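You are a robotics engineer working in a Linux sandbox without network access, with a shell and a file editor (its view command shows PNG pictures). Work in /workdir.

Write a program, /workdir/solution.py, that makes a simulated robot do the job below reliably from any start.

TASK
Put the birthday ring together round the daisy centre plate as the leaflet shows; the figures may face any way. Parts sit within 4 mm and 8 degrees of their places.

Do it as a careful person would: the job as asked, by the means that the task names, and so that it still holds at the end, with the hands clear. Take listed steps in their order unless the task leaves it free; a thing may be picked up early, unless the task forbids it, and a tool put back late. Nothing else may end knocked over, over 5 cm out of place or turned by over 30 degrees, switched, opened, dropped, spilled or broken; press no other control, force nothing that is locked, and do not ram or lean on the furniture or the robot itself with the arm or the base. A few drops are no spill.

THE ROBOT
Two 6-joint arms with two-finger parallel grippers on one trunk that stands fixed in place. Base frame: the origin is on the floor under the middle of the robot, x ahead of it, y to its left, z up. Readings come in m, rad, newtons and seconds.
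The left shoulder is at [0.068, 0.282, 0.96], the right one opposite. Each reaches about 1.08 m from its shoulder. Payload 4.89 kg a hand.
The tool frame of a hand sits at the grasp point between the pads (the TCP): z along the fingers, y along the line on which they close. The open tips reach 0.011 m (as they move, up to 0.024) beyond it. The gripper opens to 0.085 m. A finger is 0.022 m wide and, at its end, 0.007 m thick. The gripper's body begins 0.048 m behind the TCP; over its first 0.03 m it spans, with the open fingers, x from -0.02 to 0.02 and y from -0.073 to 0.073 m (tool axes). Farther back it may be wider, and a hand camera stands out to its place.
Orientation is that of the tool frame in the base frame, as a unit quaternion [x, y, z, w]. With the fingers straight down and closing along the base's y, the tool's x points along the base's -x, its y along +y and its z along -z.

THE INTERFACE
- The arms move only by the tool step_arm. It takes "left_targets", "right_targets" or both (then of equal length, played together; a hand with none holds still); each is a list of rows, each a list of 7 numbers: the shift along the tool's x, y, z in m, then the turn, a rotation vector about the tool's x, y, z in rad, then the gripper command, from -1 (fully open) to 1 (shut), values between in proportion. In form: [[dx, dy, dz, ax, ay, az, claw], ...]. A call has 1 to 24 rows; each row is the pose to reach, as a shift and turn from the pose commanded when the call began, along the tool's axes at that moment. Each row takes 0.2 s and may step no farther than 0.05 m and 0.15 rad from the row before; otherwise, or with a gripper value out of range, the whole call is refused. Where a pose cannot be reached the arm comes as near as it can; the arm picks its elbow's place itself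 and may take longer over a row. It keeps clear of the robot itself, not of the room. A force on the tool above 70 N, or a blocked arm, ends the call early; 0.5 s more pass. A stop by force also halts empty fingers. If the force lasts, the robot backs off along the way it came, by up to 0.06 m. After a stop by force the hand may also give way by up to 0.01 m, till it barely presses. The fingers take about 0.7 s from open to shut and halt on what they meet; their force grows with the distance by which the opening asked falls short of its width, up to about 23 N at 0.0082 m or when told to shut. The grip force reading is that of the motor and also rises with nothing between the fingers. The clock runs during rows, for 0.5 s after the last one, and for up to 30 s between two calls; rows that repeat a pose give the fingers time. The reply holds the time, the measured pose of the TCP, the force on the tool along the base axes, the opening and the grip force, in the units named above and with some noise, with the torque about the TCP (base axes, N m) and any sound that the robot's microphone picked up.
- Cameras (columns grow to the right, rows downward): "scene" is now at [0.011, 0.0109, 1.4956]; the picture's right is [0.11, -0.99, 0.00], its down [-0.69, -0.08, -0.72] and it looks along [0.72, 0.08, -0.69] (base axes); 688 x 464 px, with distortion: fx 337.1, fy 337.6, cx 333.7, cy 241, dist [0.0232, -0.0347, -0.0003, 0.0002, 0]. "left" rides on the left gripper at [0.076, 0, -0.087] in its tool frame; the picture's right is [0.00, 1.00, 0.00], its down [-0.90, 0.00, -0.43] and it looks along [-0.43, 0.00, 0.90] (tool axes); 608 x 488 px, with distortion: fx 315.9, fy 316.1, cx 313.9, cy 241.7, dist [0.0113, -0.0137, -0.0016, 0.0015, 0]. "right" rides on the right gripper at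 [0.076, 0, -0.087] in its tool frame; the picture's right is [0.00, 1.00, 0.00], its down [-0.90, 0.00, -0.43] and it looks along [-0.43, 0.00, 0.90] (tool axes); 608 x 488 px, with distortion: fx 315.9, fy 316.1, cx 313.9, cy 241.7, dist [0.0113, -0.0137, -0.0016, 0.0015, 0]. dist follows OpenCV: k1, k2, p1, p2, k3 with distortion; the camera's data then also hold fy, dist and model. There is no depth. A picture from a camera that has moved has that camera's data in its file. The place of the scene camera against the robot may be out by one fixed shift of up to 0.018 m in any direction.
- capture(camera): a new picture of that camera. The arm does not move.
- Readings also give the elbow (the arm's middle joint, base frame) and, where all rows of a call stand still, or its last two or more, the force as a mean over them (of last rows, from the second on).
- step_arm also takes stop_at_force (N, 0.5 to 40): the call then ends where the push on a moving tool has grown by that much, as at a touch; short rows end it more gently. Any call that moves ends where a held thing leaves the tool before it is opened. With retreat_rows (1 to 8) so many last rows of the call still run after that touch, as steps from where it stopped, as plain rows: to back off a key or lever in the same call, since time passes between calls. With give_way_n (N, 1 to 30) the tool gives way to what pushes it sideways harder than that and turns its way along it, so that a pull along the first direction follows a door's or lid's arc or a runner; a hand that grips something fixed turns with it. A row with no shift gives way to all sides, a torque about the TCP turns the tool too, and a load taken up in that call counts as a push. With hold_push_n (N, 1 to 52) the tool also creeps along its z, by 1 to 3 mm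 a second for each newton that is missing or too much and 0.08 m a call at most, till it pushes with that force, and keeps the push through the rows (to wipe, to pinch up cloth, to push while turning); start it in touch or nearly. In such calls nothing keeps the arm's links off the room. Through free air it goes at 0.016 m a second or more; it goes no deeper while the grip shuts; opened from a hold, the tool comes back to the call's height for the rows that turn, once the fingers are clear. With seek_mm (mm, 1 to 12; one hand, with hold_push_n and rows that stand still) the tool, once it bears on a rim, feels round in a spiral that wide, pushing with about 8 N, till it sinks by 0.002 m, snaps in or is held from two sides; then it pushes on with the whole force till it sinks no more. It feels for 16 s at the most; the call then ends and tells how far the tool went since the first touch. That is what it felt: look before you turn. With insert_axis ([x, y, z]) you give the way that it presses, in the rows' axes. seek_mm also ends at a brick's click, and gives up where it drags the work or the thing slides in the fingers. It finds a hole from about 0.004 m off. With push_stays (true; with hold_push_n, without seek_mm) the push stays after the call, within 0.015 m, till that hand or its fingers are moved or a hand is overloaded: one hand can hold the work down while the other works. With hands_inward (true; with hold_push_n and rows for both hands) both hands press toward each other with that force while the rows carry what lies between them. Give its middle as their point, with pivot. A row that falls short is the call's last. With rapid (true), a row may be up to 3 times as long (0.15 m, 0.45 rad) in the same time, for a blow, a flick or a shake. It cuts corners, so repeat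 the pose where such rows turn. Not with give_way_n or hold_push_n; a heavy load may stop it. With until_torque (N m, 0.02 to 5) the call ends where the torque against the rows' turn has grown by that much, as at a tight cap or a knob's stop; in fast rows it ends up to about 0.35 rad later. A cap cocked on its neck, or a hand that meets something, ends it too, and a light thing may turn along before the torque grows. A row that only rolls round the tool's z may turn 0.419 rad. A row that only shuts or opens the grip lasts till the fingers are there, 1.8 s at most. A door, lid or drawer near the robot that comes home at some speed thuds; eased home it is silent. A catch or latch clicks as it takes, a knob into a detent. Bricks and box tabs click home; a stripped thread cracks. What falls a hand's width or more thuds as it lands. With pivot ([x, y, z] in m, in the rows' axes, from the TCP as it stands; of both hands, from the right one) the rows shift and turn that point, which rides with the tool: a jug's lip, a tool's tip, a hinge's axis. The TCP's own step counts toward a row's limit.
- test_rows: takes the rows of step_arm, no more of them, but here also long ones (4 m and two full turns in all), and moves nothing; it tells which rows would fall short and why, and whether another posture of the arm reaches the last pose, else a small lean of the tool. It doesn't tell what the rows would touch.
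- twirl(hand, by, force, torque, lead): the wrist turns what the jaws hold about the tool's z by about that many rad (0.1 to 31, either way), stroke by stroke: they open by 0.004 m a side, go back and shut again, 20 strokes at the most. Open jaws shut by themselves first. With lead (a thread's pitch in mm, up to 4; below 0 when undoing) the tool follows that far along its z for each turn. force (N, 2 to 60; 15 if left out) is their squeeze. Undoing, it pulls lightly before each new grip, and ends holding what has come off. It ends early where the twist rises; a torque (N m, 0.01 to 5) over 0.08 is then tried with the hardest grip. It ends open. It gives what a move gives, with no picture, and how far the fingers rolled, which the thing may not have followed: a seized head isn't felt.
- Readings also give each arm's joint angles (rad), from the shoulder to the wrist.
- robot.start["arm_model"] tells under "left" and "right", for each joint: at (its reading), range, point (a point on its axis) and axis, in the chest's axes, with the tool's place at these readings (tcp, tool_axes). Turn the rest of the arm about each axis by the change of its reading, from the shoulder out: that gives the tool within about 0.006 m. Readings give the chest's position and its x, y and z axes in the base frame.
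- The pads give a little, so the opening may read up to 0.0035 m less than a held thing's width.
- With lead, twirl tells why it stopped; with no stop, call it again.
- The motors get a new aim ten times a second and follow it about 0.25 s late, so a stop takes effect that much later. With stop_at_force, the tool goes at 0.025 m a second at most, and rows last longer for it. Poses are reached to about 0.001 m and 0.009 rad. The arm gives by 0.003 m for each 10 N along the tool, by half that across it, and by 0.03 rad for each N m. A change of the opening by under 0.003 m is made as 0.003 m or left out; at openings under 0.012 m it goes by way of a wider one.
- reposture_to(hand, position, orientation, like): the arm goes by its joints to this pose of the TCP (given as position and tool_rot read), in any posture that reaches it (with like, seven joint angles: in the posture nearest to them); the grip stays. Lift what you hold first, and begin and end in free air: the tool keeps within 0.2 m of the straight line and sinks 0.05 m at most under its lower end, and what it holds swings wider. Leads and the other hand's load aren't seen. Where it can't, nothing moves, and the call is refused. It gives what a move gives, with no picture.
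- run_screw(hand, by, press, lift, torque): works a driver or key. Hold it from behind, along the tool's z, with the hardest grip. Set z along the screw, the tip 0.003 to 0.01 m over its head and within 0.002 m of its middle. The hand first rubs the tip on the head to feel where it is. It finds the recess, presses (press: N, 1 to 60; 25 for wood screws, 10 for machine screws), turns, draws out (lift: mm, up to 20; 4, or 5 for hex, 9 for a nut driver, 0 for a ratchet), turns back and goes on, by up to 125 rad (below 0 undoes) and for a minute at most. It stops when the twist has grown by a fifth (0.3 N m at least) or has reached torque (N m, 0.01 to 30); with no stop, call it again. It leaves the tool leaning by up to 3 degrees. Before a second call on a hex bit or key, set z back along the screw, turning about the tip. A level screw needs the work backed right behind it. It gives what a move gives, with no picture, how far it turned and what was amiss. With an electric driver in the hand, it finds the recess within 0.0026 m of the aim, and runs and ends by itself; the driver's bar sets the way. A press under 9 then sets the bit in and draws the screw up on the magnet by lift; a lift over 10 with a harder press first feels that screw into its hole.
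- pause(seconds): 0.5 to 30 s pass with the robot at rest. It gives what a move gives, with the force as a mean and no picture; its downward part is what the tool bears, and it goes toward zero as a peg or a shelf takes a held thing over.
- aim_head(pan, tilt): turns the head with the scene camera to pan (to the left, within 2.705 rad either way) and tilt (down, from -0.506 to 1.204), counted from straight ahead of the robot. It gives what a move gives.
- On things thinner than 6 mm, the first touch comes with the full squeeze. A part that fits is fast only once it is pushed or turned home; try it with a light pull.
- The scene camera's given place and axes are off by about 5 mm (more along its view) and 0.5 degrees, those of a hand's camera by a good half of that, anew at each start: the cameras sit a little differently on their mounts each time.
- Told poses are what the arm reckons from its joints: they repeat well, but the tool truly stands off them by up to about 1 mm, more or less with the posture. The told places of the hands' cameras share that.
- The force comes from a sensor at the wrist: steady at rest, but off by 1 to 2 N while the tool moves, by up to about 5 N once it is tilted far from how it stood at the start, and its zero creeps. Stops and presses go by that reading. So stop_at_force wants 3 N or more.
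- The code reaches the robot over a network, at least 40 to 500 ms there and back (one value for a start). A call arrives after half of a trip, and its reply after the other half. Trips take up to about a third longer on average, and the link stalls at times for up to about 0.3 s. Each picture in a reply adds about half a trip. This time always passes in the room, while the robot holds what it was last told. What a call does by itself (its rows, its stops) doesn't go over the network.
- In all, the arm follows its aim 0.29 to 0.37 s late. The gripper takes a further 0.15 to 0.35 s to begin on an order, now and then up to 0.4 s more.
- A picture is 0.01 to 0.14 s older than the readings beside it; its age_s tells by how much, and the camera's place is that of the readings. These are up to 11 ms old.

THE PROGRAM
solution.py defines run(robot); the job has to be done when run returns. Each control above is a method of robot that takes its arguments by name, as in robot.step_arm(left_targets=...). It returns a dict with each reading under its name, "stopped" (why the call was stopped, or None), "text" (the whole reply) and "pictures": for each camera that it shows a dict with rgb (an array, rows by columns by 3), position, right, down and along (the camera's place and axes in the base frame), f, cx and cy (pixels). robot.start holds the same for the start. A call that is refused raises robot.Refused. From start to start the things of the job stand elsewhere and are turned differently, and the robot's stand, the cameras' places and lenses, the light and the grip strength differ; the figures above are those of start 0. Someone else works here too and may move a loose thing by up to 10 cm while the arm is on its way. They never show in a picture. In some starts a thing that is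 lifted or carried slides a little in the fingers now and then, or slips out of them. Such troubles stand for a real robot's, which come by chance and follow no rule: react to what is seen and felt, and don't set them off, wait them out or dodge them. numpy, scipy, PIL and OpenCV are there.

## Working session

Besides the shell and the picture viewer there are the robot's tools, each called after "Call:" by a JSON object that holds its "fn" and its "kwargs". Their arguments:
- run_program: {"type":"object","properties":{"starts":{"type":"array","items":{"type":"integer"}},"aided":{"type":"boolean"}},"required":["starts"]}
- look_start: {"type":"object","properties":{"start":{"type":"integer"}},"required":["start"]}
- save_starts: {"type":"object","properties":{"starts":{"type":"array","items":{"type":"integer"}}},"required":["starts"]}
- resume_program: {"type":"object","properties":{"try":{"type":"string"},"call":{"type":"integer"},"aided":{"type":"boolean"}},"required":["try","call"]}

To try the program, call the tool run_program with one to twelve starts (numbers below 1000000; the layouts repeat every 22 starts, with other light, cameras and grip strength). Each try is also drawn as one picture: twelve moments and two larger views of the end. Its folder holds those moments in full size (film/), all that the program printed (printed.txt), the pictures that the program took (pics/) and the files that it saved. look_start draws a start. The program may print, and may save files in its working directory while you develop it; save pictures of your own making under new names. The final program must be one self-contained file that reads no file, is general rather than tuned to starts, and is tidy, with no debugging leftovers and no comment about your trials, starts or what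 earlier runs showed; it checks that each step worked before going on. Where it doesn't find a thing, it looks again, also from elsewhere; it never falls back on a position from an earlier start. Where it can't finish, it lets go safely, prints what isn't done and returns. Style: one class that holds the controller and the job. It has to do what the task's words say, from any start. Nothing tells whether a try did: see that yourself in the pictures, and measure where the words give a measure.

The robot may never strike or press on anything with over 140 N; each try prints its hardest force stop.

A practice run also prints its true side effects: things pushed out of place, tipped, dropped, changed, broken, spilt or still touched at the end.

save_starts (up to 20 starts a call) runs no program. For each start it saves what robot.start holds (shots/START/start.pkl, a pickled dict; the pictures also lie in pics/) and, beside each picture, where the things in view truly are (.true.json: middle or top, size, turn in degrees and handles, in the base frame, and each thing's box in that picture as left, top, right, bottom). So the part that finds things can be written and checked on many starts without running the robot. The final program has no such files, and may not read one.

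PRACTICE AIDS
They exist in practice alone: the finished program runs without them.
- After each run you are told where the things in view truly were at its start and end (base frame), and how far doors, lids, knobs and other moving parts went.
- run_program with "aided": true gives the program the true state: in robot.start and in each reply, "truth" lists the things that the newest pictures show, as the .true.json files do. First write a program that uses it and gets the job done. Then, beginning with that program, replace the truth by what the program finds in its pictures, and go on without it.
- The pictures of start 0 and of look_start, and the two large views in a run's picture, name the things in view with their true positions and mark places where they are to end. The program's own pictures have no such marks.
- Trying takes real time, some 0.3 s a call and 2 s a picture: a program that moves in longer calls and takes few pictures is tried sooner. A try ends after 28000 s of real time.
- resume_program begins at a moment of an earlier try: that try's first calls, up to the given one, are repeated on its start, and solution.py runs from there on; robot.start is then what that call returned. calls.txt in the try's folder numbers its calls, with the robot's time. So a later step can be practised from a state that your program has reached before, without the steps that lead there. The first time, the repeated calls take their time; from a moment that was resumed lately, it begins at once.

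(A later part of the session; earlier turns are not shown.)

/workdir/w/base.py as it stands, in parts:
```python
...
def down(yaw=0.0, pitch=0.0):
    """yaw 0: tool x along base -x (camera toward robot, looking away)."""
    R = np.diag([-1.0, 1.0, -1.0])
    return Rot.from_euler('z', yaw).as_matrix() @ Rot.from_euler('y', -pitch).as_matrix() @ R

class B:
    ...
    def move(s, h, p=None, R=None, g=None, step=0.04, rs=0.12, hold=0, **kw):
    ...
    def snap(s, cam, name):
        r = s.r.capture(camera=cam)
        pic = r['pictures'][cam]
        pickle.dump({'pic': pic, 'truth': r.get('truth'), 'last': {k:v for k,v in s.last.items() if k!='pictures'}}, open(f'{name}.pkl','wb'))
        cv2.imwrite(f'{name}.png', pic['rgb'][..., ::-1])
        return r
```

Call:
{"fn": "run_program", "kwargs": {"starts": [0], "aided": true}}

```text
start 0: the program ran to its end; ended at 8 s after 5 calls; force stops 0; side effects: none; picture: runs/003_start0/film.png
truly, at the start (base frame, m): daisy centre plate middle [0.881, 0.132, 0.75], turned -176.0 degrees; green ring piece middle [0.85, 0.345, 0.75], turned 0.0 degrees; brass candle holder middle [0.624, -0.163, 0.752], turned 109.0 degrees; cream candle middle [0.808, -0.073, 0.779], turned -85.0 degrees; heart figure middle [0.729, -0.014, 0.764], turned 161.0 degrees; yellow ring piece middle [0.656, 0.367, 0.75], turned 1.0 degrees; brass candle holder middle [0.662, 0.187, 0.752], turned -7.0 degrees; cream candle middle [0.813, -0.126, 0.779], turned -85.0 degrees; daisy figure middle [0.883, -0.117, 0.767], turned -20.0 degrees; orange ring piece middle [0.977, 0.347, 0.75], turned -5.0 degrees; brass candle holder middle [0.757, 0.04, 0.752], turned -52.0 degrees; cream candle middle [0.818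, -0.179, 0.779], turned -85.0 degrees; ladybird figure middle [0.916, -0.173, 0.77], turned 109.0 degrees; blue ring piece middle [0.759, 0.354, 0.75], turned 0.0 degrees; brass candle holder middle [0.924, -0.274, 0.752], turned 61.0 degrees; cream candle middle [0.822, -0.232, 0.779], turned -85.0 degrees
truly, at the end (base frame, m): daisy centre plate middle [0.881, 0.132, 0.75], turned -176.0 degrees; brass candle holder middle [0.624, -0.163, 0.752], turned 109.0 degrees; cream candle middle [0.808, -0.073, 0.779], turned -85.0 degrees; heart figure middle [0.729, -0.014, 0.764], turned 161.0 degrees; brass candle holder middle [0.662, 0.187, 0.752], turned -7.0 degrees; cream candle middle [0.813, -0.126, 0.779], turned -85.0 degrees; daisy figure middle [0.883, -0.117, 0.767], turned -20.0 degrees; orange ring piece middle [0.977, 0.347, 0.75], turned -5.0 degrees; brass candle holder middle [0.757, 0.04, 0.752], turned -52.0 degrees; cream candle middle [0.818, -0.179, 0.779], turned -85.0 degrees; ladybird figure middle [0.916, -0.173, 0.77], turned 109.0 degrees; brass candle holder middle [0.924, -0.274, 0.752], turned 61.0 degrees; cream candle middle [0.822, -0.232, 0.779], turned -85.0 degrees; fir figure middle [0.714, 0.145, 0.771], turned 112.0 degrees; birthday ring leaflet middle [1.152, 0.069, 0.873], turned -94.0 degrees; small round white stone middle [0.667, -0.56, 0.755], turned -90.0 degrees
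rque: [0.07, -0.01, -0.01]
right_opening: 0.0851
right_grasp_force: 0.0
right_joint angles: [-0.845, -0.284, 0.0, 2.136, 1.85, 1.571, -0.843]
right_elbow: [-0.0141, -0.326, 1.3679]
left joints allow a turn about the tool's z of: [2.967, -2.967]
chest position: [-0.0001, -0.0002, 0.9601]
chest axes: [[1.0, -0.0001, 0.0], [0.0001, 1.0, 0.0001], [0.0, -0.0001, 1.0]]
head pan, tilt: [0.112, 0.768]
dict_keys(['stopped', 'text', 'clock', 'left_position', 'left_tool_rot', 'left_wrist_force', 'left_torque', 'left_opening', 'left_grasp_force', 'left_joint angles', 'left_elbow', 'right_position', 'right_tool_rot', 'right_wrist_force', 'right_torque', 'right_opening', 'right_grasp_force', 'right_joint angles', 'right_elbow', "left joints allow a turn about the tool's z of", 'chest position', 'chest axes', 'head pan, tilt', 'truth', 'pictures']) dict_keys([])
clock: 4.4
left_position: [0.9197, 0.1, 1.0002]
left_tool_rot: [0.0, 0.922, 0.001, 0.387]
left_wrist_force: [1.6, 0.0, 3.7]
left_torque: [-0.05, 0.52, -0.01]
left_opening: 0.0851
left_grasp_force: 0.0
left_joint angles: [0.258, 0.826, 0.0, 1.136, 2.738, 1.758, 0.183]
left_elbow: [0.3601, 0.3329, 1.248]
right_position: [0.3967, -0.5979, 1.0166]
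right_tool_rot: [0.001, 1.0, 0.001, -0.001]
right_wrist_force: [-0.4, 0.2, 0.0]
right_torque: [-0.02, -0.04, 0.0]
right_opening: 0.0851
right_grasp_force: 0.0
right_joint angles: [-0.845, -0.284, 0.0, 2.136, 1.85, 1.571, -0.843]
right_elbow: [-0.0141, -0.326, 1.3679]
left joints allow a turn about the tool's z of: [3.142, -2.793]
chest position: [-0.0001, -0.0001, 0.9601]
chest axes: [[1.0, -0.0001, 0.0], [0.0001, 1.0, 0.0], [0.0, 0.0, 1.0]]
head pan, tilt: [0.112, 0.768]
taken
clock: 7.0
left_position: [1.0, 0.1005, 0.9304]
left_tool_rot: [0.001, 0.9, 0.0, 0.435]
left_wrist_force: [1.7, 0.6, 3.6]
left_torque: [-0.1, 0.52, -0.08]
left_opening: 0.0851
left_grasp_force: 0.1
left_joint angles: [0.237, 1.1, 0.0, 0.862, 2.848, 1.754, 0.148]
left_elbow: [0.4271, 0.3239, 1.1532]
right_position: [0.3968, -0.5979, 1.0166]
right_tool_rot: [0.001, 1.0, 0.001, -0.001]
right_wrist_force: [0.0, 0.1, -0.4]
right_torque: [-0.02, 0.01, 0.0]
right_opening: 0.0851
right_grasp_force: 0.1
right_joint angles: [-0.845, -0.284, 0.0, 2.136, 1.85, 1.571, -0.843]
right_elbow: [-0.0141, -0.326, 1.3679]
left joints allow a turn about the tool's z of: [3.142, -2.793]
chest position: [-0.0001, -0.0001, 0.9601]
chest axes: [[1.0, 0.0, 0.0], [0.0, 1.0, 0.0], [0.0, 0.0, 1.0]]
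head pan, tilt: [0.112, 0.768]
```

```bash
cd /workdir && ls runs/003_start0 runs/003_start0/*/ && python3 -c "
import cv2
for n in ('leaf0','leaf1'):
    im=cv2.imread(f'runs/003_start0/{n}.png'); cv2.imwrite(f'w/{n}.png',cv2.resize(im[::-1,::-1],None,fx=2,fy=2,interpolation=cv2.INTER_CUBIC))
"
```

```text
runs/003_start0:
calls.txt
film
film.png
leaf0.pkl
leaf0.png
leaf1.pkl
leaf1.png
pics
printed.txt
solution.py

runs/003_start0/film/:
00_0s.png
01_0s.png
02_0s.png
03_7s.png
04_7s.png
05_7s.png
06_7s.png
07_7s.png
08_7s.png
09_8s.png
10_8s.png
11_8s.png

runs/003_start0/pics/:
000_left.json
000_left.png
000_right.json
000_right.png
000_scene.json
000_scene.png
003_left.json
003_left.png
006_left.json
006_left.png
```

View /workdir/w/leaf1.png

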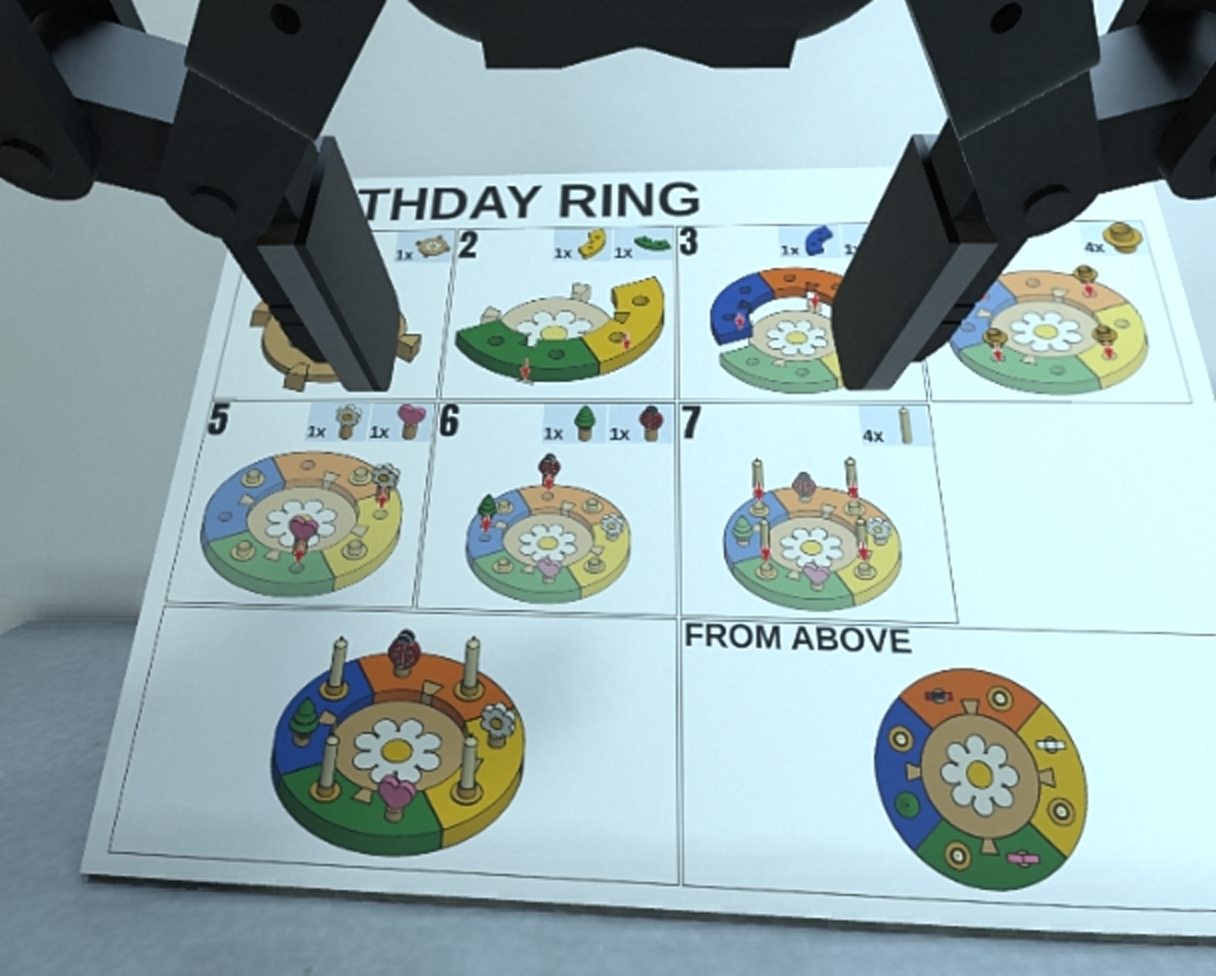

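```bash
cd /workdir && cat w/base.py > solution.py; cat >> solution.py <<'E'

def run(robot):
    b = B(robot)
    def look(h, tgt, yaw, pitch, dist, name, off=0.0):
        R = down(yaw, pitch)
        al = R @ np.array([-0.43,0,0.903]); dn = R @ np.array([-0.903,0,-0.43])
        cam = np.array(tgt) - al*dist + dn*off*dist
        p = cam - R @ np.array([0.076,0,-0.087])
        hi = max(p[2], 0.9)
        b.move(h, [*b.p[h][:2], max(hi, b.p[h][2])])
        b.move(h, [*p[:2], hi], R)
        b.move(h, p, hold=2)
        print(name, p, b.last[h+'_position'])
        b.snap(h, name)
    look('left', [0.656,0.367,0.76], 0, 0, 0.19, 'yel0', 0.3)
    look('left', [0.759,0.354,0.76], 0, 0.2, 0.19, 'blu0', 0.1)
    look('left', [0.881,0.132,0.76], 0, 0, 0.2, 'pl0', 0.3)
    look('left', [0.881,0.132,0.76], 0, 0.4, 0.2, 'pl1', 0.1)
    look('left', [0.662,0.187,0.755], 0, 0, 0.15, 'hold0', 0.2)
    look('left', [0.662,0.187,0.755], 0, 0.8, 0.13, 'hold1', 0.1)
    look('left', [0.729,-0.014,0.77], -0.4, 0.6, 0.16, 'heart0', 0.1)
    b.move('left', [0.6,0.3,1.0], down())
    look('right', [0.82,-0.16,0.79], 0, 0.6, 0.19, 'cand0', 0.1)
    look('right', [0.9,-0.145,0.78], 0.3, 0.5, 0.2, 'fig0', 0.1)
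    look('right', [0.8,-0.15,0.74], 0.0, 0.0, 0.35, 'over0', 0.1)
E
```

```text
(no output)
```

Call:
{"fn": "run_program", "kwargs": {"starts": [0], "aided": true}}

```text
start 0: the program ran to its end; ended at 65 s after 41 calls; force stops 0; side effects: none; picture: runs/004_start0/film.png
truly, at the start (base frame, m): daisy centre plate middle [0.881, 0.132, 0.75], turned -176.0 degrees; green ring piece middle [0.85, 0.345, 0.75], turned 0.0 degrees; brass candle holder middle [0.624, -0.163, 0.752], turned 109.0 degrees; cream candle middle [0.808, -0.073, 0.779], turned -85.0 degrees; heart figure middle [0.729, -0.014, 0.764], turned 161.0 degrees; yellow ring piece middle [0.656, 0.367, 0.75], turned 1.0 degrees; brass candle holder middle [0.662, 0.187, 0.752], turned -7.0 degrees; cream candle middle [0.813, -0.126, 0.779], turned -85.0 degrees; daisy figure middle [0.883, -0.117, 0.767], turned -20.0 degrees; orange ring piece middle [0.977, 0.347, 0.75], turned -5.0 degrees; brass candle holder middle [0.757, 0.04, 0.752], turned -52.0 degrees; cream candle middle [0.818, -0.179, 0.779], turned -85.0 degrees; ladybird figure middle [0.916, -0.173, 0.77], turned 109.0 degrees; blue ring piece middle [0.759, 0.354, 0.75], turned 0.0 degrees; brass candle holder middle [0.924, -0.274, 0.752], turned 61.0 degrees; cream candle middle [0.822, -0.232, 0.779], turned -85.0 degrees
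truly, at the end (base frame, m): daisy centre plate middle [0.881, 0.132, 0.75], turned -176.0 degrees; green ring piece middle [0.85, 0.345, 0.75], turned 0.0 degrees; brass candle holder middle [0.624, -0.163, 0.752], turned 109.0 degrees; cream candle middle [0.808, -0.073, 0.779], turned -85.0 degrees; heart figure middle [0.729, -0.014, 0.764], turned 161.0 degrees; yellow ring piece middle [0.656, 0.367, 0.75], turned 1.0 degrees; brass candle holder middle [0.662, 0.187, 0.752], turned -7.0 degrees; cream candle middle [0.813, -0.126, 0.779], turned -85.0 degrees; daisy figure middle [0.883, -0.117, 0.767], turned -20.0 degrees; orange ring piece middle [0.977, 0.347, 0.75], turned -5.0 degrees; brass candle holder middle [0.757, 0.04, 0.752], turned -52.0 degrees; cream candle middle [0.818, -0.179, 0.779], turned -85.0 degrees; ladybird figure middle [0.916, -0.173, 0.77], turned 109.0 degrees; blue ring piece middle [0.759, 0.354, 0.75], turned 0.0 degrees; brass candle holder middle [0.924, -0.274, 0.752], turned 61.0 degrees; cream candle middle [0.822, -0.232, 0.779], turned -85.0 degrees
yel0 [0.701771 0.367    0.86908 ] [0.7016, 0.3668, 0.8688]
blu0 [0.75180403 0.354      0.85316753] [0.7517, 0.3543, 0.853]
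pl0 [0.92518 0.132   0.8794 ] [0.9218, 0.1352, 0.8788]
pl1 [0.8486252  0.132      0.85727115] [0.8457, 0.1353, 0.8561]
hold0 [0.70059 0.187   0.81635] [0.6979, 0.19, 0.8146]
hold1 [0.65837197 0.187      0.80290741] [0.656, 0.19, 0.8009]
heart0 [ 0.71198476 -0.00680607  0.83534198] [0.7088, -0.0039, 0.8344]
cand0 [ 0.77709093 -0.16        0.87301073] [0.7769, -0.1595, 0.8727]
fig0 [ 0.8599485  -0.15738938  0.87355311] [0.8598, -0.1568, 0.8734]
over0 [ 0.757105 -0.15      0.9841  ] [0.7569, -0.1498, 0.984]
```

```bash
cd /workdir && cat > w/tile.py <<'E'
import cv2,sys,numpy as np
out=sys.argv[1]; cols=int(sys.argv[2]); sc=float(sys.argv[3]); fs=sys.argv[4:]
ims=[]
for f in fs:
    im=cv2.imread(f)
    im=cv2.resize(im,None,fx=sc,fy=sc,interpolation=cv2.INTER_CUBIC if sc>1 else cv2.INTER_AREA)
    cv2.putText(im,f.split('/')[-1],(5,18),0,0.55,(0,0,255),2); ims.append(im)
h=max(i.shape[0] for i in ims); w=max(i.shape[1] for i in ims)
rows=(len(ims)+cols-1)//cols
o=np.zeros((rows*h,cols*w,3),np.uint8)
for k,i in enumerate(ims): o[k//cols*h:k//cols*h+i.shape[0],k%cols*w:k%cols*w+i.shape[1]]=i
cv2.imwrite(out,o)
E
d=runs/004_start0; python3 w/tile.py w/a.png 2 1.2 $d/yel0.png $d/blu0.png $d/pl0.png $d/pl1.png;  python3 w/tile.py w/b.png 3 1.0 $d/hold0.png $d/hold1.png $d/heart0.png $d/cand0.png $d/fig0.png $d/over0.png; cat $d/calls.txt | head -20
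```

```text
1 1.1 s step_arm
2 3.2 s step_arm
3 4.9 s step_arm
4 5.3 s capture
5 6.8 s step_arm
6 8.3 s step_arm
7 10.3 s step_arm
8 10.7 s capture
9 12.4 s step_arm
10 15.1 s step_arm
11 16.8 s step_arm
12 17.2 s capture
13 18.7 s step_arm
14 20.7 s step_arm
15 22.6 s step_arm
16 23.0 s capture
17 24.7 s step_arm
18 26.6 s step_arm
19 28.7 s step_arm
20 29.1 s capture
```

View /workdir/w/a.png

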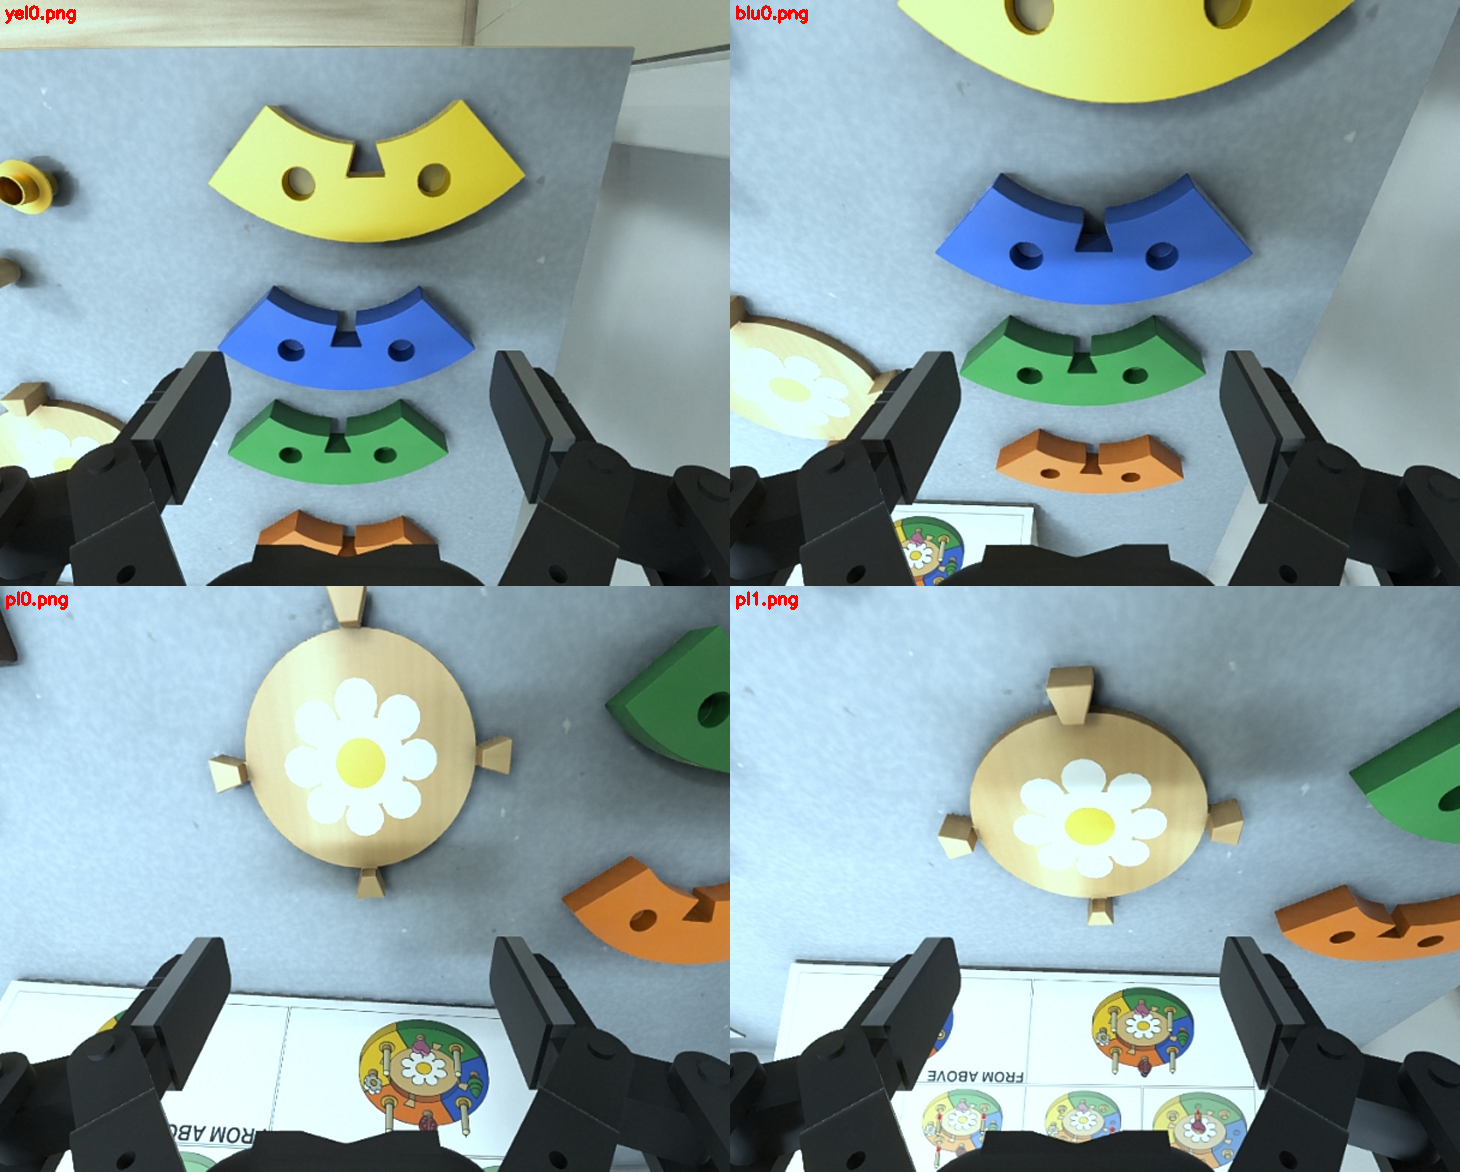

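View /workdir/w/b.png

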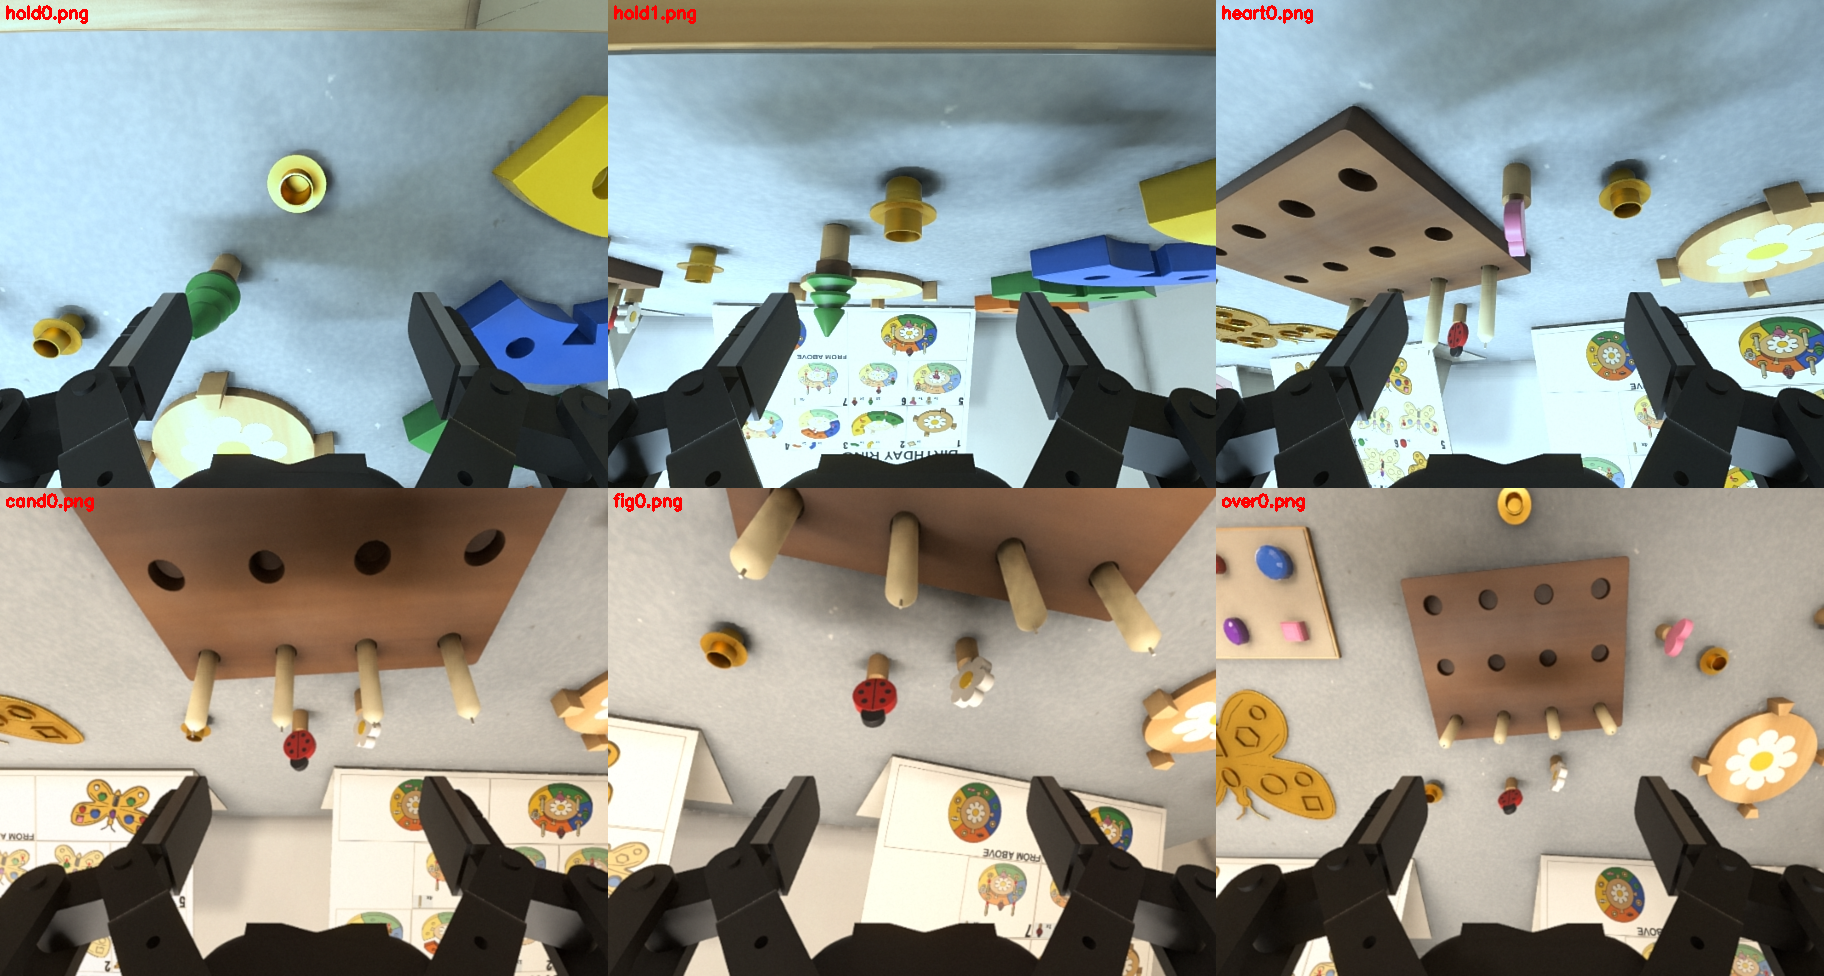

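```bash
cd /workdir && cat > w/kin0.py <<'E'
import numpy as np, pickle, json
from scipy.spatial.transform import Rotation as Rot
np.set_printoptions(precision=4,suppress=True)
def zero_model(m):
    P=np.array(m['point']);A=np.array(m['axis']);q=np.array(m['at'])
    tcp=np.array(m['tcp']);T=np.array(m['tool_axes']).T
    tgt=np.array([0,0,0,0,0,np.pi/2,0])
    for i in range(7):
        if not A[i].any(): continue
        R=Rot.from_rotvec(A[i]/np.linalg.norm(A[i])*(tgt[i]-q[i])).as_matrix()
        for j in range(i+1,7):
            P[j]=P[i]+R@(P[j]-P[i]);A[j]=R@A[j]
        tcp=P[i]+R@(tcp-P[i]);T=R@T
    return P,A,tcp,T
for s in (0,5):
    d=pickle.load(open(f'shots/{s}/start.pkl','rb'))
    for h in ('left','right'):
        P,A,tcp,T=zero_model(d['arm_model'][h]); print(s,h); print(np.hstack([P,A])); print(tcp,T.round(3).tolist())
for s in range(20):
    seen={}
    for c in ('scene','left','right'):
        for t in json.load(open(f'shots/{s}/pics/000_{c}.true.json'))['things']:
            seen[(t['name'],tuple(t['centre']))]=t
    o=[]
    for (n,c),t in sorted(seen.items()):
        dl=np.hypot(c[0]-.06,c[1]-.42);dr=np.hypot(c[0]-.06,c[1]+.42)
        if 'plate' in n: o.insert(0,f"PLATE {c} {t['yaw']} L{dl:.2f} R{dr:.2f} |")
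        elif min(dl,dr)>0.92: o.append(f"{n.split()[0]}({c[0]},{c[1]},{t['yaw']:.0f}) L{dl:.2f} R{dr:.2f};")
    print(s,len(seen),*o)
E
python3 w/kin0.py
```

```text
0 left
[[ 0.06    0.42    0.      0.      0.     -1.    ]
 [ 0.06    0.282   0.      0.0001  1.      0.    ]
 [ 0.06    0.282   0.      0.      0.      0.    ]
 [ 0.0601  0.413   0.425   0.0001  1.      0.    ]
 [ 0.06    0.4129  0.817  -0.0001 -1.     -0.    ]
 [ 0.0599  0.286   0.817   1.     -0.0001  0.0001]
 [ 0.16    0.286   0.7169 -0.0001  0.0001  1.    ]]
[0.16   0.2859 0.5749] [[-1.0, 0.0, 0.0], [0.0, 1.0, -0.0], [-0.0, -0.0, -1.0]]
0 right
[[ 0.06   -0.42    0.      0.      0.      1.    ]
 [ 0.06   -0.282   0.     -0.0001  1.0001  0.    ]
 [ 0.06   -0.282   0.      0.      0.      0.    ]
 [ 0.06   -0.413   0.425  -0.0001  1.0001  0.    ]
 [ 0.0599 -0.413   0.817   0.0001 -1.0001 -0.    ]
 [ 0.0599 -0.2859  0.817  -1.0001 -0.0001 -0.0001]
 [ 0.1599 -0.286   0.717   0.0001 -0.0001 -1.    ]]
[ 0.16  -0.286  0.575] [[-1.0, -0.0, 0.0], [-0.0, 1.0, -0.0], [-0.0, -0.0, -1.0]]
5 left
[[ 0.06    0.42    0.      0.      0.     -1.    ]
 [ 0.06    0.282   0.     -0.      1.      0.    ]
 [ 0.06    0.282   0.      0.      0.      0.    ]
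 [ 0.06    0.413   0.425  -0.      1.      0.    ]
 [ 0.0601  0.413   0.817   0.     -1.     -0.    ]
 [ 0.0601  0.286   0.817   1.      0.     -0.    ]
 [ 0.16    0.286   0.7169  0.0001 -0.0001  1.    ]]
[0.16   0.286  0.5749] [[-1.0, 0.0, -0.0], [0.0, 1.0, 0.0], [0.0, 0.0, -1.0]]
5 right
[[ 0.06   -0.42    0.      0.      0.      1.    ]
 [ 0.06   -0.282   0.     -0.0001  1.      0.    ]
 [ 0.06   -0.282   0.      0.      0.      0.    ]
 [ 0.06   -0.413   0.425  -0.0001  1.      0.    ]
 [ 0.0599 -0.413   0.817   0.0001 -1.     -0.    ]
 [ 0.0599 -0.286   0.817  -1.     -0.0001 -0.0001]
 [ 0.1599 -0.286   0.7169  0.0001  0.0001 -1.    ]]
[ 0.1599 -0.286   0.5749] [[-1.0, -0.0, 0.0], [-0.0, 1.0, 0.0], [-0.0, 0.0, -1.0]]
0 16 PLATE (0.881, 0.132, 0.75) -176.0 L0.87 R0.99 |
1 16 PLATE (0.756, 0.13, 0.75) -5.0 L0.75 R0.89 | brass(0.966,0.057,86) L0.98 R1.02; orange(1.01,0.382,96) L0.95 R1.24;
2 16 PLATE (0.692, 0.112, 0.75) -170.0 L0.70 R0.83 | daisy(0.887,0.015,-155) L0.92 R0.93; heart(0.959,-0.087,128) L1.03 R0.96; ladybird(1.014,-0.001,53) L1.04 R1.04;
3 16 PLATE (0.75, 0.1, 0.75) -12.0 L0.76 R0.86 | brass(0.95,0.056,122) L0.96 R1.01; brass(1.041,-0.236,-56) L1.18 R1.00; orange(0.979,0.27,-164) L0.93 R1.15;
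4 16 PLATE (0.858, 0.109, 0.75) 120.0 L0.86 R0.96 | brass(1.013,-0.072,-95) L1.07 R1.01; ladybird(1.006,-0.186,77) L1.12 R0.97;
5 16 PLATE (0.894, 0.147, 0.75) 179.0 L0.88 R1.01 | daisy(1.037,-0.041,-59) L1.08 R1.05; orange(1.032,0.335,-4) L0.98 R1.23;
6 16 PLATE (0.833, 0.079, 0.75) -84.0 L0.84 R0.92 | daisy(0.967,0.007,148) L1.00 R1.00; orange(0.987,0.411,-175) L0.93 R1.24;
7 16 PLATE (0.85, 0.141, 0.75) -179.0 L0.84 R0.97 | brass(0.945,-0.012,60) L0.98 R0.97; brass(0.952,-0.076,-65) L1.02 R0.96; daisy(0.979,0.101,61) L0.97 R1.06;
8 16 PLATE (0.932, 0.182, 0.75) 178.0 L0.90 R1.06 | orange(1.003,0.382,15) L0.94 R1.24;
9 16 PLATE (0.708, 0.142, 0.75) 171.0 L0.71 R0.86 | brass(1.037,-0.149,106) L1.13 R1.01; ladybird(0.918,-0.032,100) L0.97 R0.94;
10 16 PLATE (0.729, 0.217, 0.75) -72.0 L0.70 R0.92 | brass(0.924,-0.005,161) L0.96 R0.96; heart(0.942,-0.114,-71) L1.03 R0.93;
11 16 PLATE (0.843, 0.124, 0.75) 90.0 L0.84 R0.95 | ladybird(0.973,0.058,-165) L0.98 R1.03;
12 16 PLATE (0.87, 0.132, 0.75) 39.0 L0.86 R0.98 | heart(1.006,-0.147,82) L1.10 R0.98;
13 16 PLATE (0.792, 0.167, 0.75) -136.0 L0.77 R0.94 | brass(0.947,0.124,38) L0.94 R1.04; daisy(0.942,0.033,-79) L0.96 R0.99;
14 16 PLATE (0.819, 0.167, 0.75) 0.0 L0.80 R0.96 | brass(0.948,0.165,-70) L0.92 R1.06; daisy(0.982,-0.049,-66) L1.03 R0.99; ladybird(0.908,0.028,-101) L0.93 R0.96;
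15 16 PLATE (0.859, 0.183, 0.75) 2.0 L0.83 R1.00 | heart(0.949,0.005,126) L0.98 R0.99; orange(1.034,0.467,-19) L0.98 R1.32;
16 16 PLATE (0.81, 0.116, 0.75) -90.0 L0.81 R0.92 | brass(0.885,-0.003,-130) L0.93 R0.92; brass(0.979,-0.11,61) L1.06 R0.97; heart(0.971,0.056,-1) L0.98 R1.03;
17 16 PLATE (0.688, 0.1, 0.75) 152.0 L0.70 R0.82 | brass(0.923,-0.024,147) L0.97 R0.95;
18 16 PLATE (0.916, 0.112, 0.75) 84.0 L0.91 R1.01 |
19 16 PLATE (0.777, 0.161, 0.75) -85.0 L0.76 R0.92 | brass(0.955,0.046,-91) L0.97 R1.01; daisy(0.89,0.023,-167) L0.92 R0.94;
```

```bash
cd /workdir && python3 w/tile.py w/a.png 4 0.68 $(for s in 8 9 10 11 12 13 14 15 16 17 18 19; do echo shots/$s/pics/000_scene.png; done)
```

```text
(no output)
```

View /workdir/w/a.png

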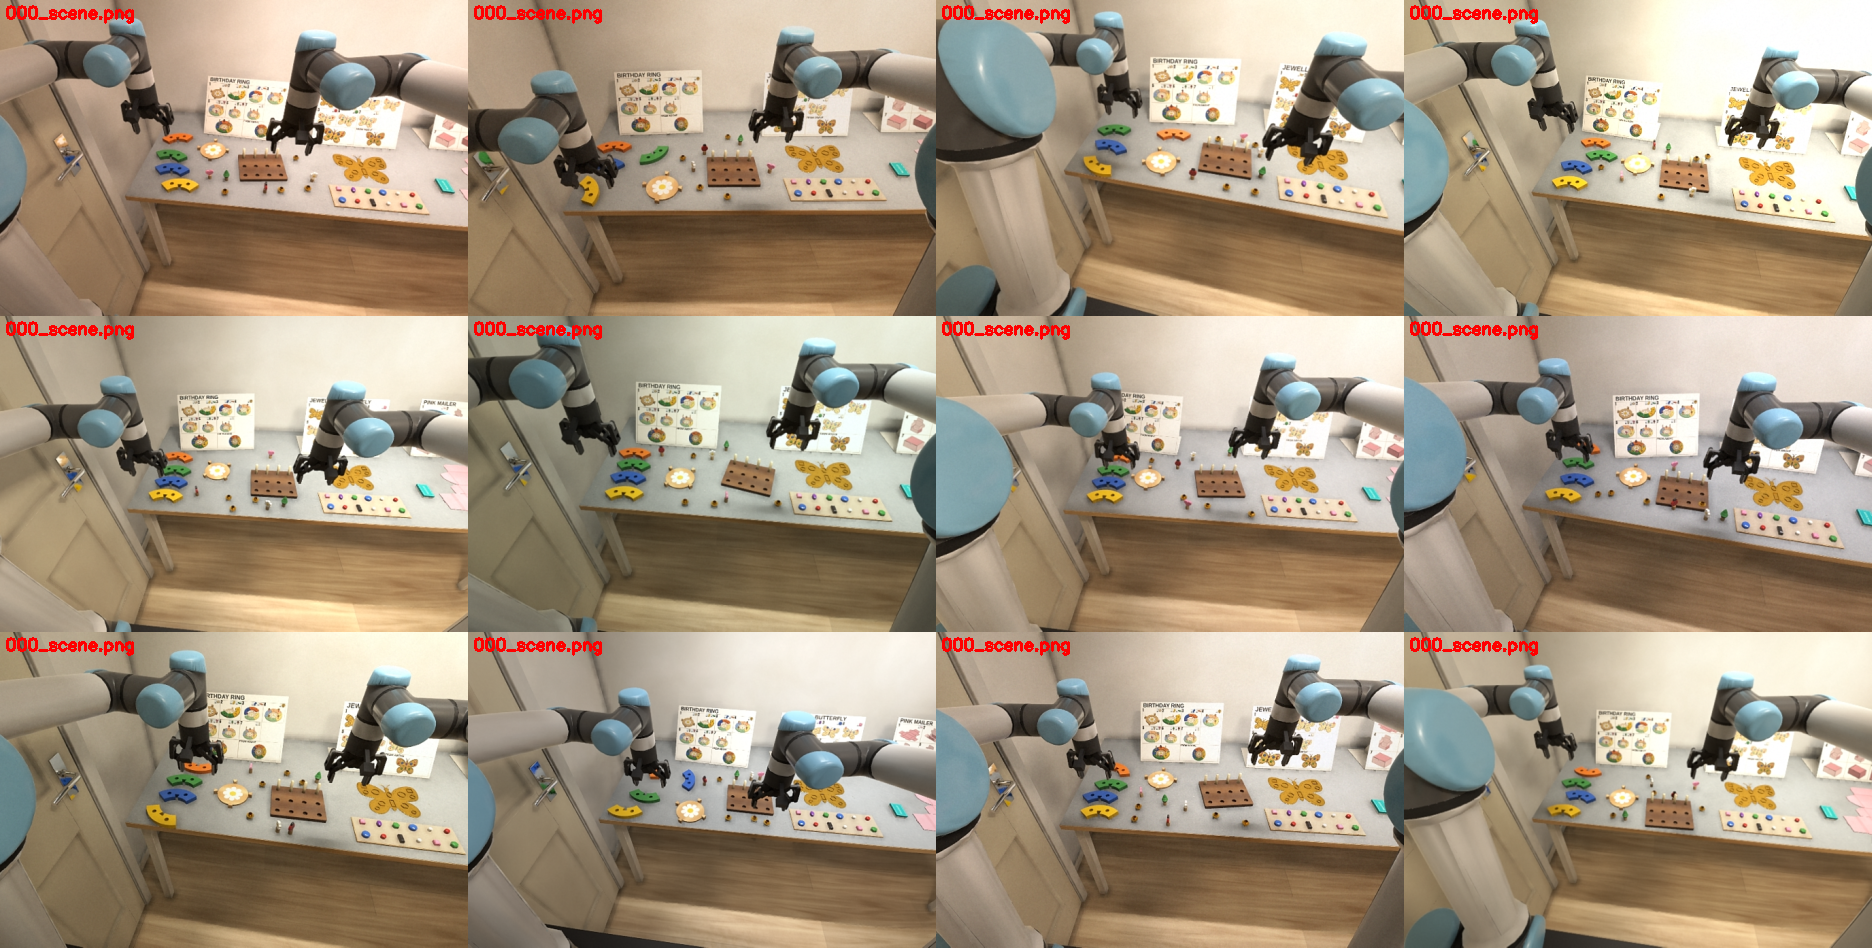

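```bash
cd /workdir && cat > w/t.py <<'E'
import numpy as np, pickle, json
from scipy.spatial.transform import Rotation as Rot
np.set_printoptions(precision=4,suppress=True,linewidth=150)
for s in range(8):
    d=pickle.load(open(f'shots/{s}/start.pkl','rb'))
    for h in ('left','right'):
        p=d['pictures'][h]; T=np.array(d['arm_model'][h]['tool_axes']).T; T=np.array(d['chest axes']).T@T
        C=np.c_[p['right'],p['down'],p['along']]
        print(s,h[0],T.T@(p['position']-d[h+'_position']),(T.T@C)[:,2],(T.T@C)[:,0],p['f'],p['fy'],p['cx'],p['cy'],p['dist'],p['rgb'].shape)
import glob
for f in sorted(glob.glob('runs/004_start0/*.pkl')):
    d=pickle.load(open(f,'rb')); p=d['pic']; h='right' if any(k in f for k in ('cand','fig','over')) else 'left'
    T=Rot.from_quat(d['last'][h+'_tool_rot']).as_matrix();C=np.c_[p['right'],p['down'],p['along']]
    print(f[-10:],T.T@(p['position']-d['last'][h+'_position']),(T.T@C)[:,2],(T.T@C)[:,0],len(d['truth'] or []))
E
python3 w/t.py
cat w/base.py > solution.py; cat >> solution.py <<'E'

def run(robot):
    b = B(robot)
    def look(h, tgt, yaw, pitch, dist, name, off=0.0, roll=0):
        R = down(yaw, pitch) @ Rot.from_euler('x', roll).as_matrix()
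        al = R @ np.array([-0.43,0,0.903]); dn = R @ np.array([-0.903,0,-0.43])
        cam = np.array(tgt) - al*dist + dn*off*dist
        p = cam - R @ np.array([0.076,0,-0.087])
        p[2]=max(p[2],0.845)
        b.move(h, p, R, hold=2)
        print(name, p.round(4), b.last[h+'_position'])
        b.snap(h, name)
    Y=[0.656,0.367,0.76]
    k=0
    for yaw in (0,0.8,1.57,0,-0.8,-1.57,-2.4):
        look('left', Y, yaw, 0, 0.19, f'y{k}', 0.3); k+=1
    look('left', Y, -1.0, -0.35, 0.19, f'y{k}', 0.1); k+=1
    look('left', Y, 0, -0.4, 0.17, f'y{k}', 0.1); k+=1
    look('left', Y, 0, 0.4, 0.19, f'y{k}', 0.1); k+=1
    look('left', Y, 0, 0, 0.19, f'y{k}', 0.1, 0.4); k+=1
    look('left', Y, 0, 0, 0.3, f'y{k}', 0.1); k+=1
    for g in (-0.5,0,0.5,1):
        b.move('left', g=g, hold=3); print(b.last['left_opening']); b.snap('left', f'f{g}')
    b.move('left', g=-1)
    P=[0.881,0.132,0.76]
    k=0
    for yaw,pitch in ((0,0.1),(-0.8,0.1),(-1.57,0),(-2.4,-0.1),(-0.4,0.6),(0.8,0.1)):
        look('left', P, yaw, pitch, 0.19, f'p{k}', 0.15); k+=1
    H=[0.757,0.04,0.755]
    look('left', H, -0.4, 0.6, 0.17, 'h0', 0.1)
    look('left', H, -1.8, 0.4, 0.17, 'h1', 0.1)
    look('left', H, 1.0, 0.4, 0.17, 'h2', 0.1)
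E
```

```text
0 l [ 0.0754 -0.0019 -0.0872] [-0.4299  0.0003  0.9028] [0.001  1.     0.0001] 315.9 316.1 313.9 241.7 [ 0.0113 -0.0137 -0.0016  0.0015  0.    ] (488, 608, 3)
0 r [ 0.076   0.0006 -0.0864] [-0.4301  0.0003  0.9028] [0.001  1.     0.0001] 315.9 316.1 313.9 241.7 [ 0.0113 -0.0137 -0.0016  0.0015  0.    ] (488, 608, 3)
1 l [ 0.0753 -0.0017 -0.0871] [-0.4297  0.0002  0.9029] [-0.0003  1.     -0.0003] 315.9 316.1 313.9 241.7 [ 0.0113 -0.0137 -0.0016  0.0015  0.    ] (488, 608, 3)
1 r [ 0.0755  0.0006 -0.0847] [-0.4297  0.0002  0.903 ] [-0.0002  1.     -0.0003] 315.9 316.1 313.9 241.7 [ 0.0113 -0.0137 -0.0016  0.0015  0.    ] (488, 608, 3)
2 l [ 0.0752 -0.0015 -0.0872] [-0.4307  0.      0.9025] [-0.0003  1.     -0.0001] 315.9 316.1 313.9 241.7 [ 0.0113 -0.0137 -0.0016  0.0015  0.    ] (488, 608, 3)
2 r [ 0.0761  0.0006 -0.0863] [-0.4303  0.0001  0.9027] [-0.0003  1.     -0.0001] 315.9 316.1 313.9 241.7 [ 0.0113 -0.0137 -0.0016  0.0015  0.    ] (488, 608, 3)
3 l [ 0.0754 -0.0017 -0.087 ] [-0.4303 -0.0004  0.9027] [-0.0005  1.      0.0003] 315.9 316.1 313.9 241.7 [ 0.0113 -0.0137 -0.0016  0.0015  0.    ] (488, 608, 3)
3 r [ 0.0763  0.0004 -0.0864] [-0.4305 -0.0001  0.9026] [-0.0002  1.      0.0001] 315.9 316.1 313.9 241.7 [ 0.0113 -0.0137 -0.0016  0.0015  0.    ] (488, 608, 3)
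4 l [ 0.0757 -0.0015 -0.0871] [-0.431  -0.0008  0.9023] [-0.001   1.      0.0004] 315.9 316.1 313.9 241.7 [ 0.0113 -0.0137 -0.0016  0.0015  0.    ] (488, 608, 3)
4 r [ 0.0766  0.0004 -0.0863] [-0.4313 -0.0009  0.9022] [-0.0011  1.      0.0004] 315.9 316.1 313.9 241.7 [ 0.0113 -0.0137 -0.0016  0.0015  0.    ] (488, 608, 3)
5 l [ 0.0755 -0.0013 -0.0871] [-0.4325 -0.0002  0.9017] [0.0001 1.     0.0003] 315.9 316.1 313.9 241.7 [ 0.0113 -0.0137 -0.0016  0.0015  0.    ] (488, 608, 3)
5 r [ 0.0763  0.0006 -0.0864] [-0.432  -0.0001  0.9019] [ 0.0002  1.     -0.    ] 315.9 316.1 313.9 241.7 [ 0.0113 -0.0137 -0.0016  0.0015  0.    ] (488, 608, 3)
6 l [ 0.0752 -0.0015 -0.0873] [-0.4305  0.0005  0.9025] [ 0.0001  1.     -0.0004] 315.9 316.1 313.9 241.7 [ 0.0113 -0.0137 -0.0016  0.0015  0.    ] (488, 608, 3)
6 r [ 0.0761  0.0004 -0.0866] [-0.4306  0.0006  0.9026] [ 0.0003  1.     -0.0005] 315.9 316.1 313.9 241.7 [ 0.0113 -0.0137 -0.0016  0.0015  0.    ] (488, 608, 3)
7 l [ 0.0753 -0.0018 -0.0874] [-0.4305 -0.0001  0.9026] [0.002 1.    0.001] 315.9 316.1 313.9 241.7 [ 0.0113 -0.0137 -0.0016  0.0015  0.    ] (488, 608, 3)
7 r [ 0.0762  0.0005 -0.0864] [-0.4307 -0.0001  0.9024] [0.0017 1.     0.001 ] 315.9 316.1 313.9 241.7 [ 0.0113 -0.0137 -0.0016  0.0015  0.    ] (488, 608, 3)
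0/blu0.pkl [ 0.0753 -0.0015 -0.0872] [-0.4296  0.0004  0.9031] [-0.0005  1.     -0.0006] 16
/cand0.pkl [ 0.0761  0.0005 -0.0866] [-0.4296  0.0006  0.9031] [0.0014 1.     0.    ] 16
0/fig0.pkl [ 0.0763  0.0004 -0.0864] [-0.4301  0.0006  0.9028] [ 0.0005  1.     -0.0004] 16
heart0.pkl [ 0.0753 -0.0013 -0.0872] [-0.4308  0.0011  0.9024] [ 0.001   1.     -0.0008] 16
/hold0.pkl [ 0.0754 -0.0017 -0.0876] [-0.4306 -0.0007  0.9026] [-0.0001  1.      0.0007] 16
/hold1.pkl [ 0.0753 -0.0016 -0.0877] [-0.4286 -0.0001  0.9034] [0.0013 1.     0.0008] 16
/over0.pkl [ 0.0761  0.0006 -0.0861] [-0.4305 -0.0004  0.9025] [0.0017 1.     0.0013] 16
t0/pl0.pkl [ 0.0755 -0.0013 -0.0872] [-0.4316 -0.0002  0.9021] [0.0006 1.     0.0006] 16
t0/pl1.pkl [ 0.0754 -0.0016 -0.0873] [-0.431   0.0007  0.9023] [0.0016 1.     0.    ] 16
0/yel0.pkl [ 0.0754 -0.0017 -0.0878] [-0.4294  0.0014  0.9031] [ 0.0013  1.     -0.0009] 16
```

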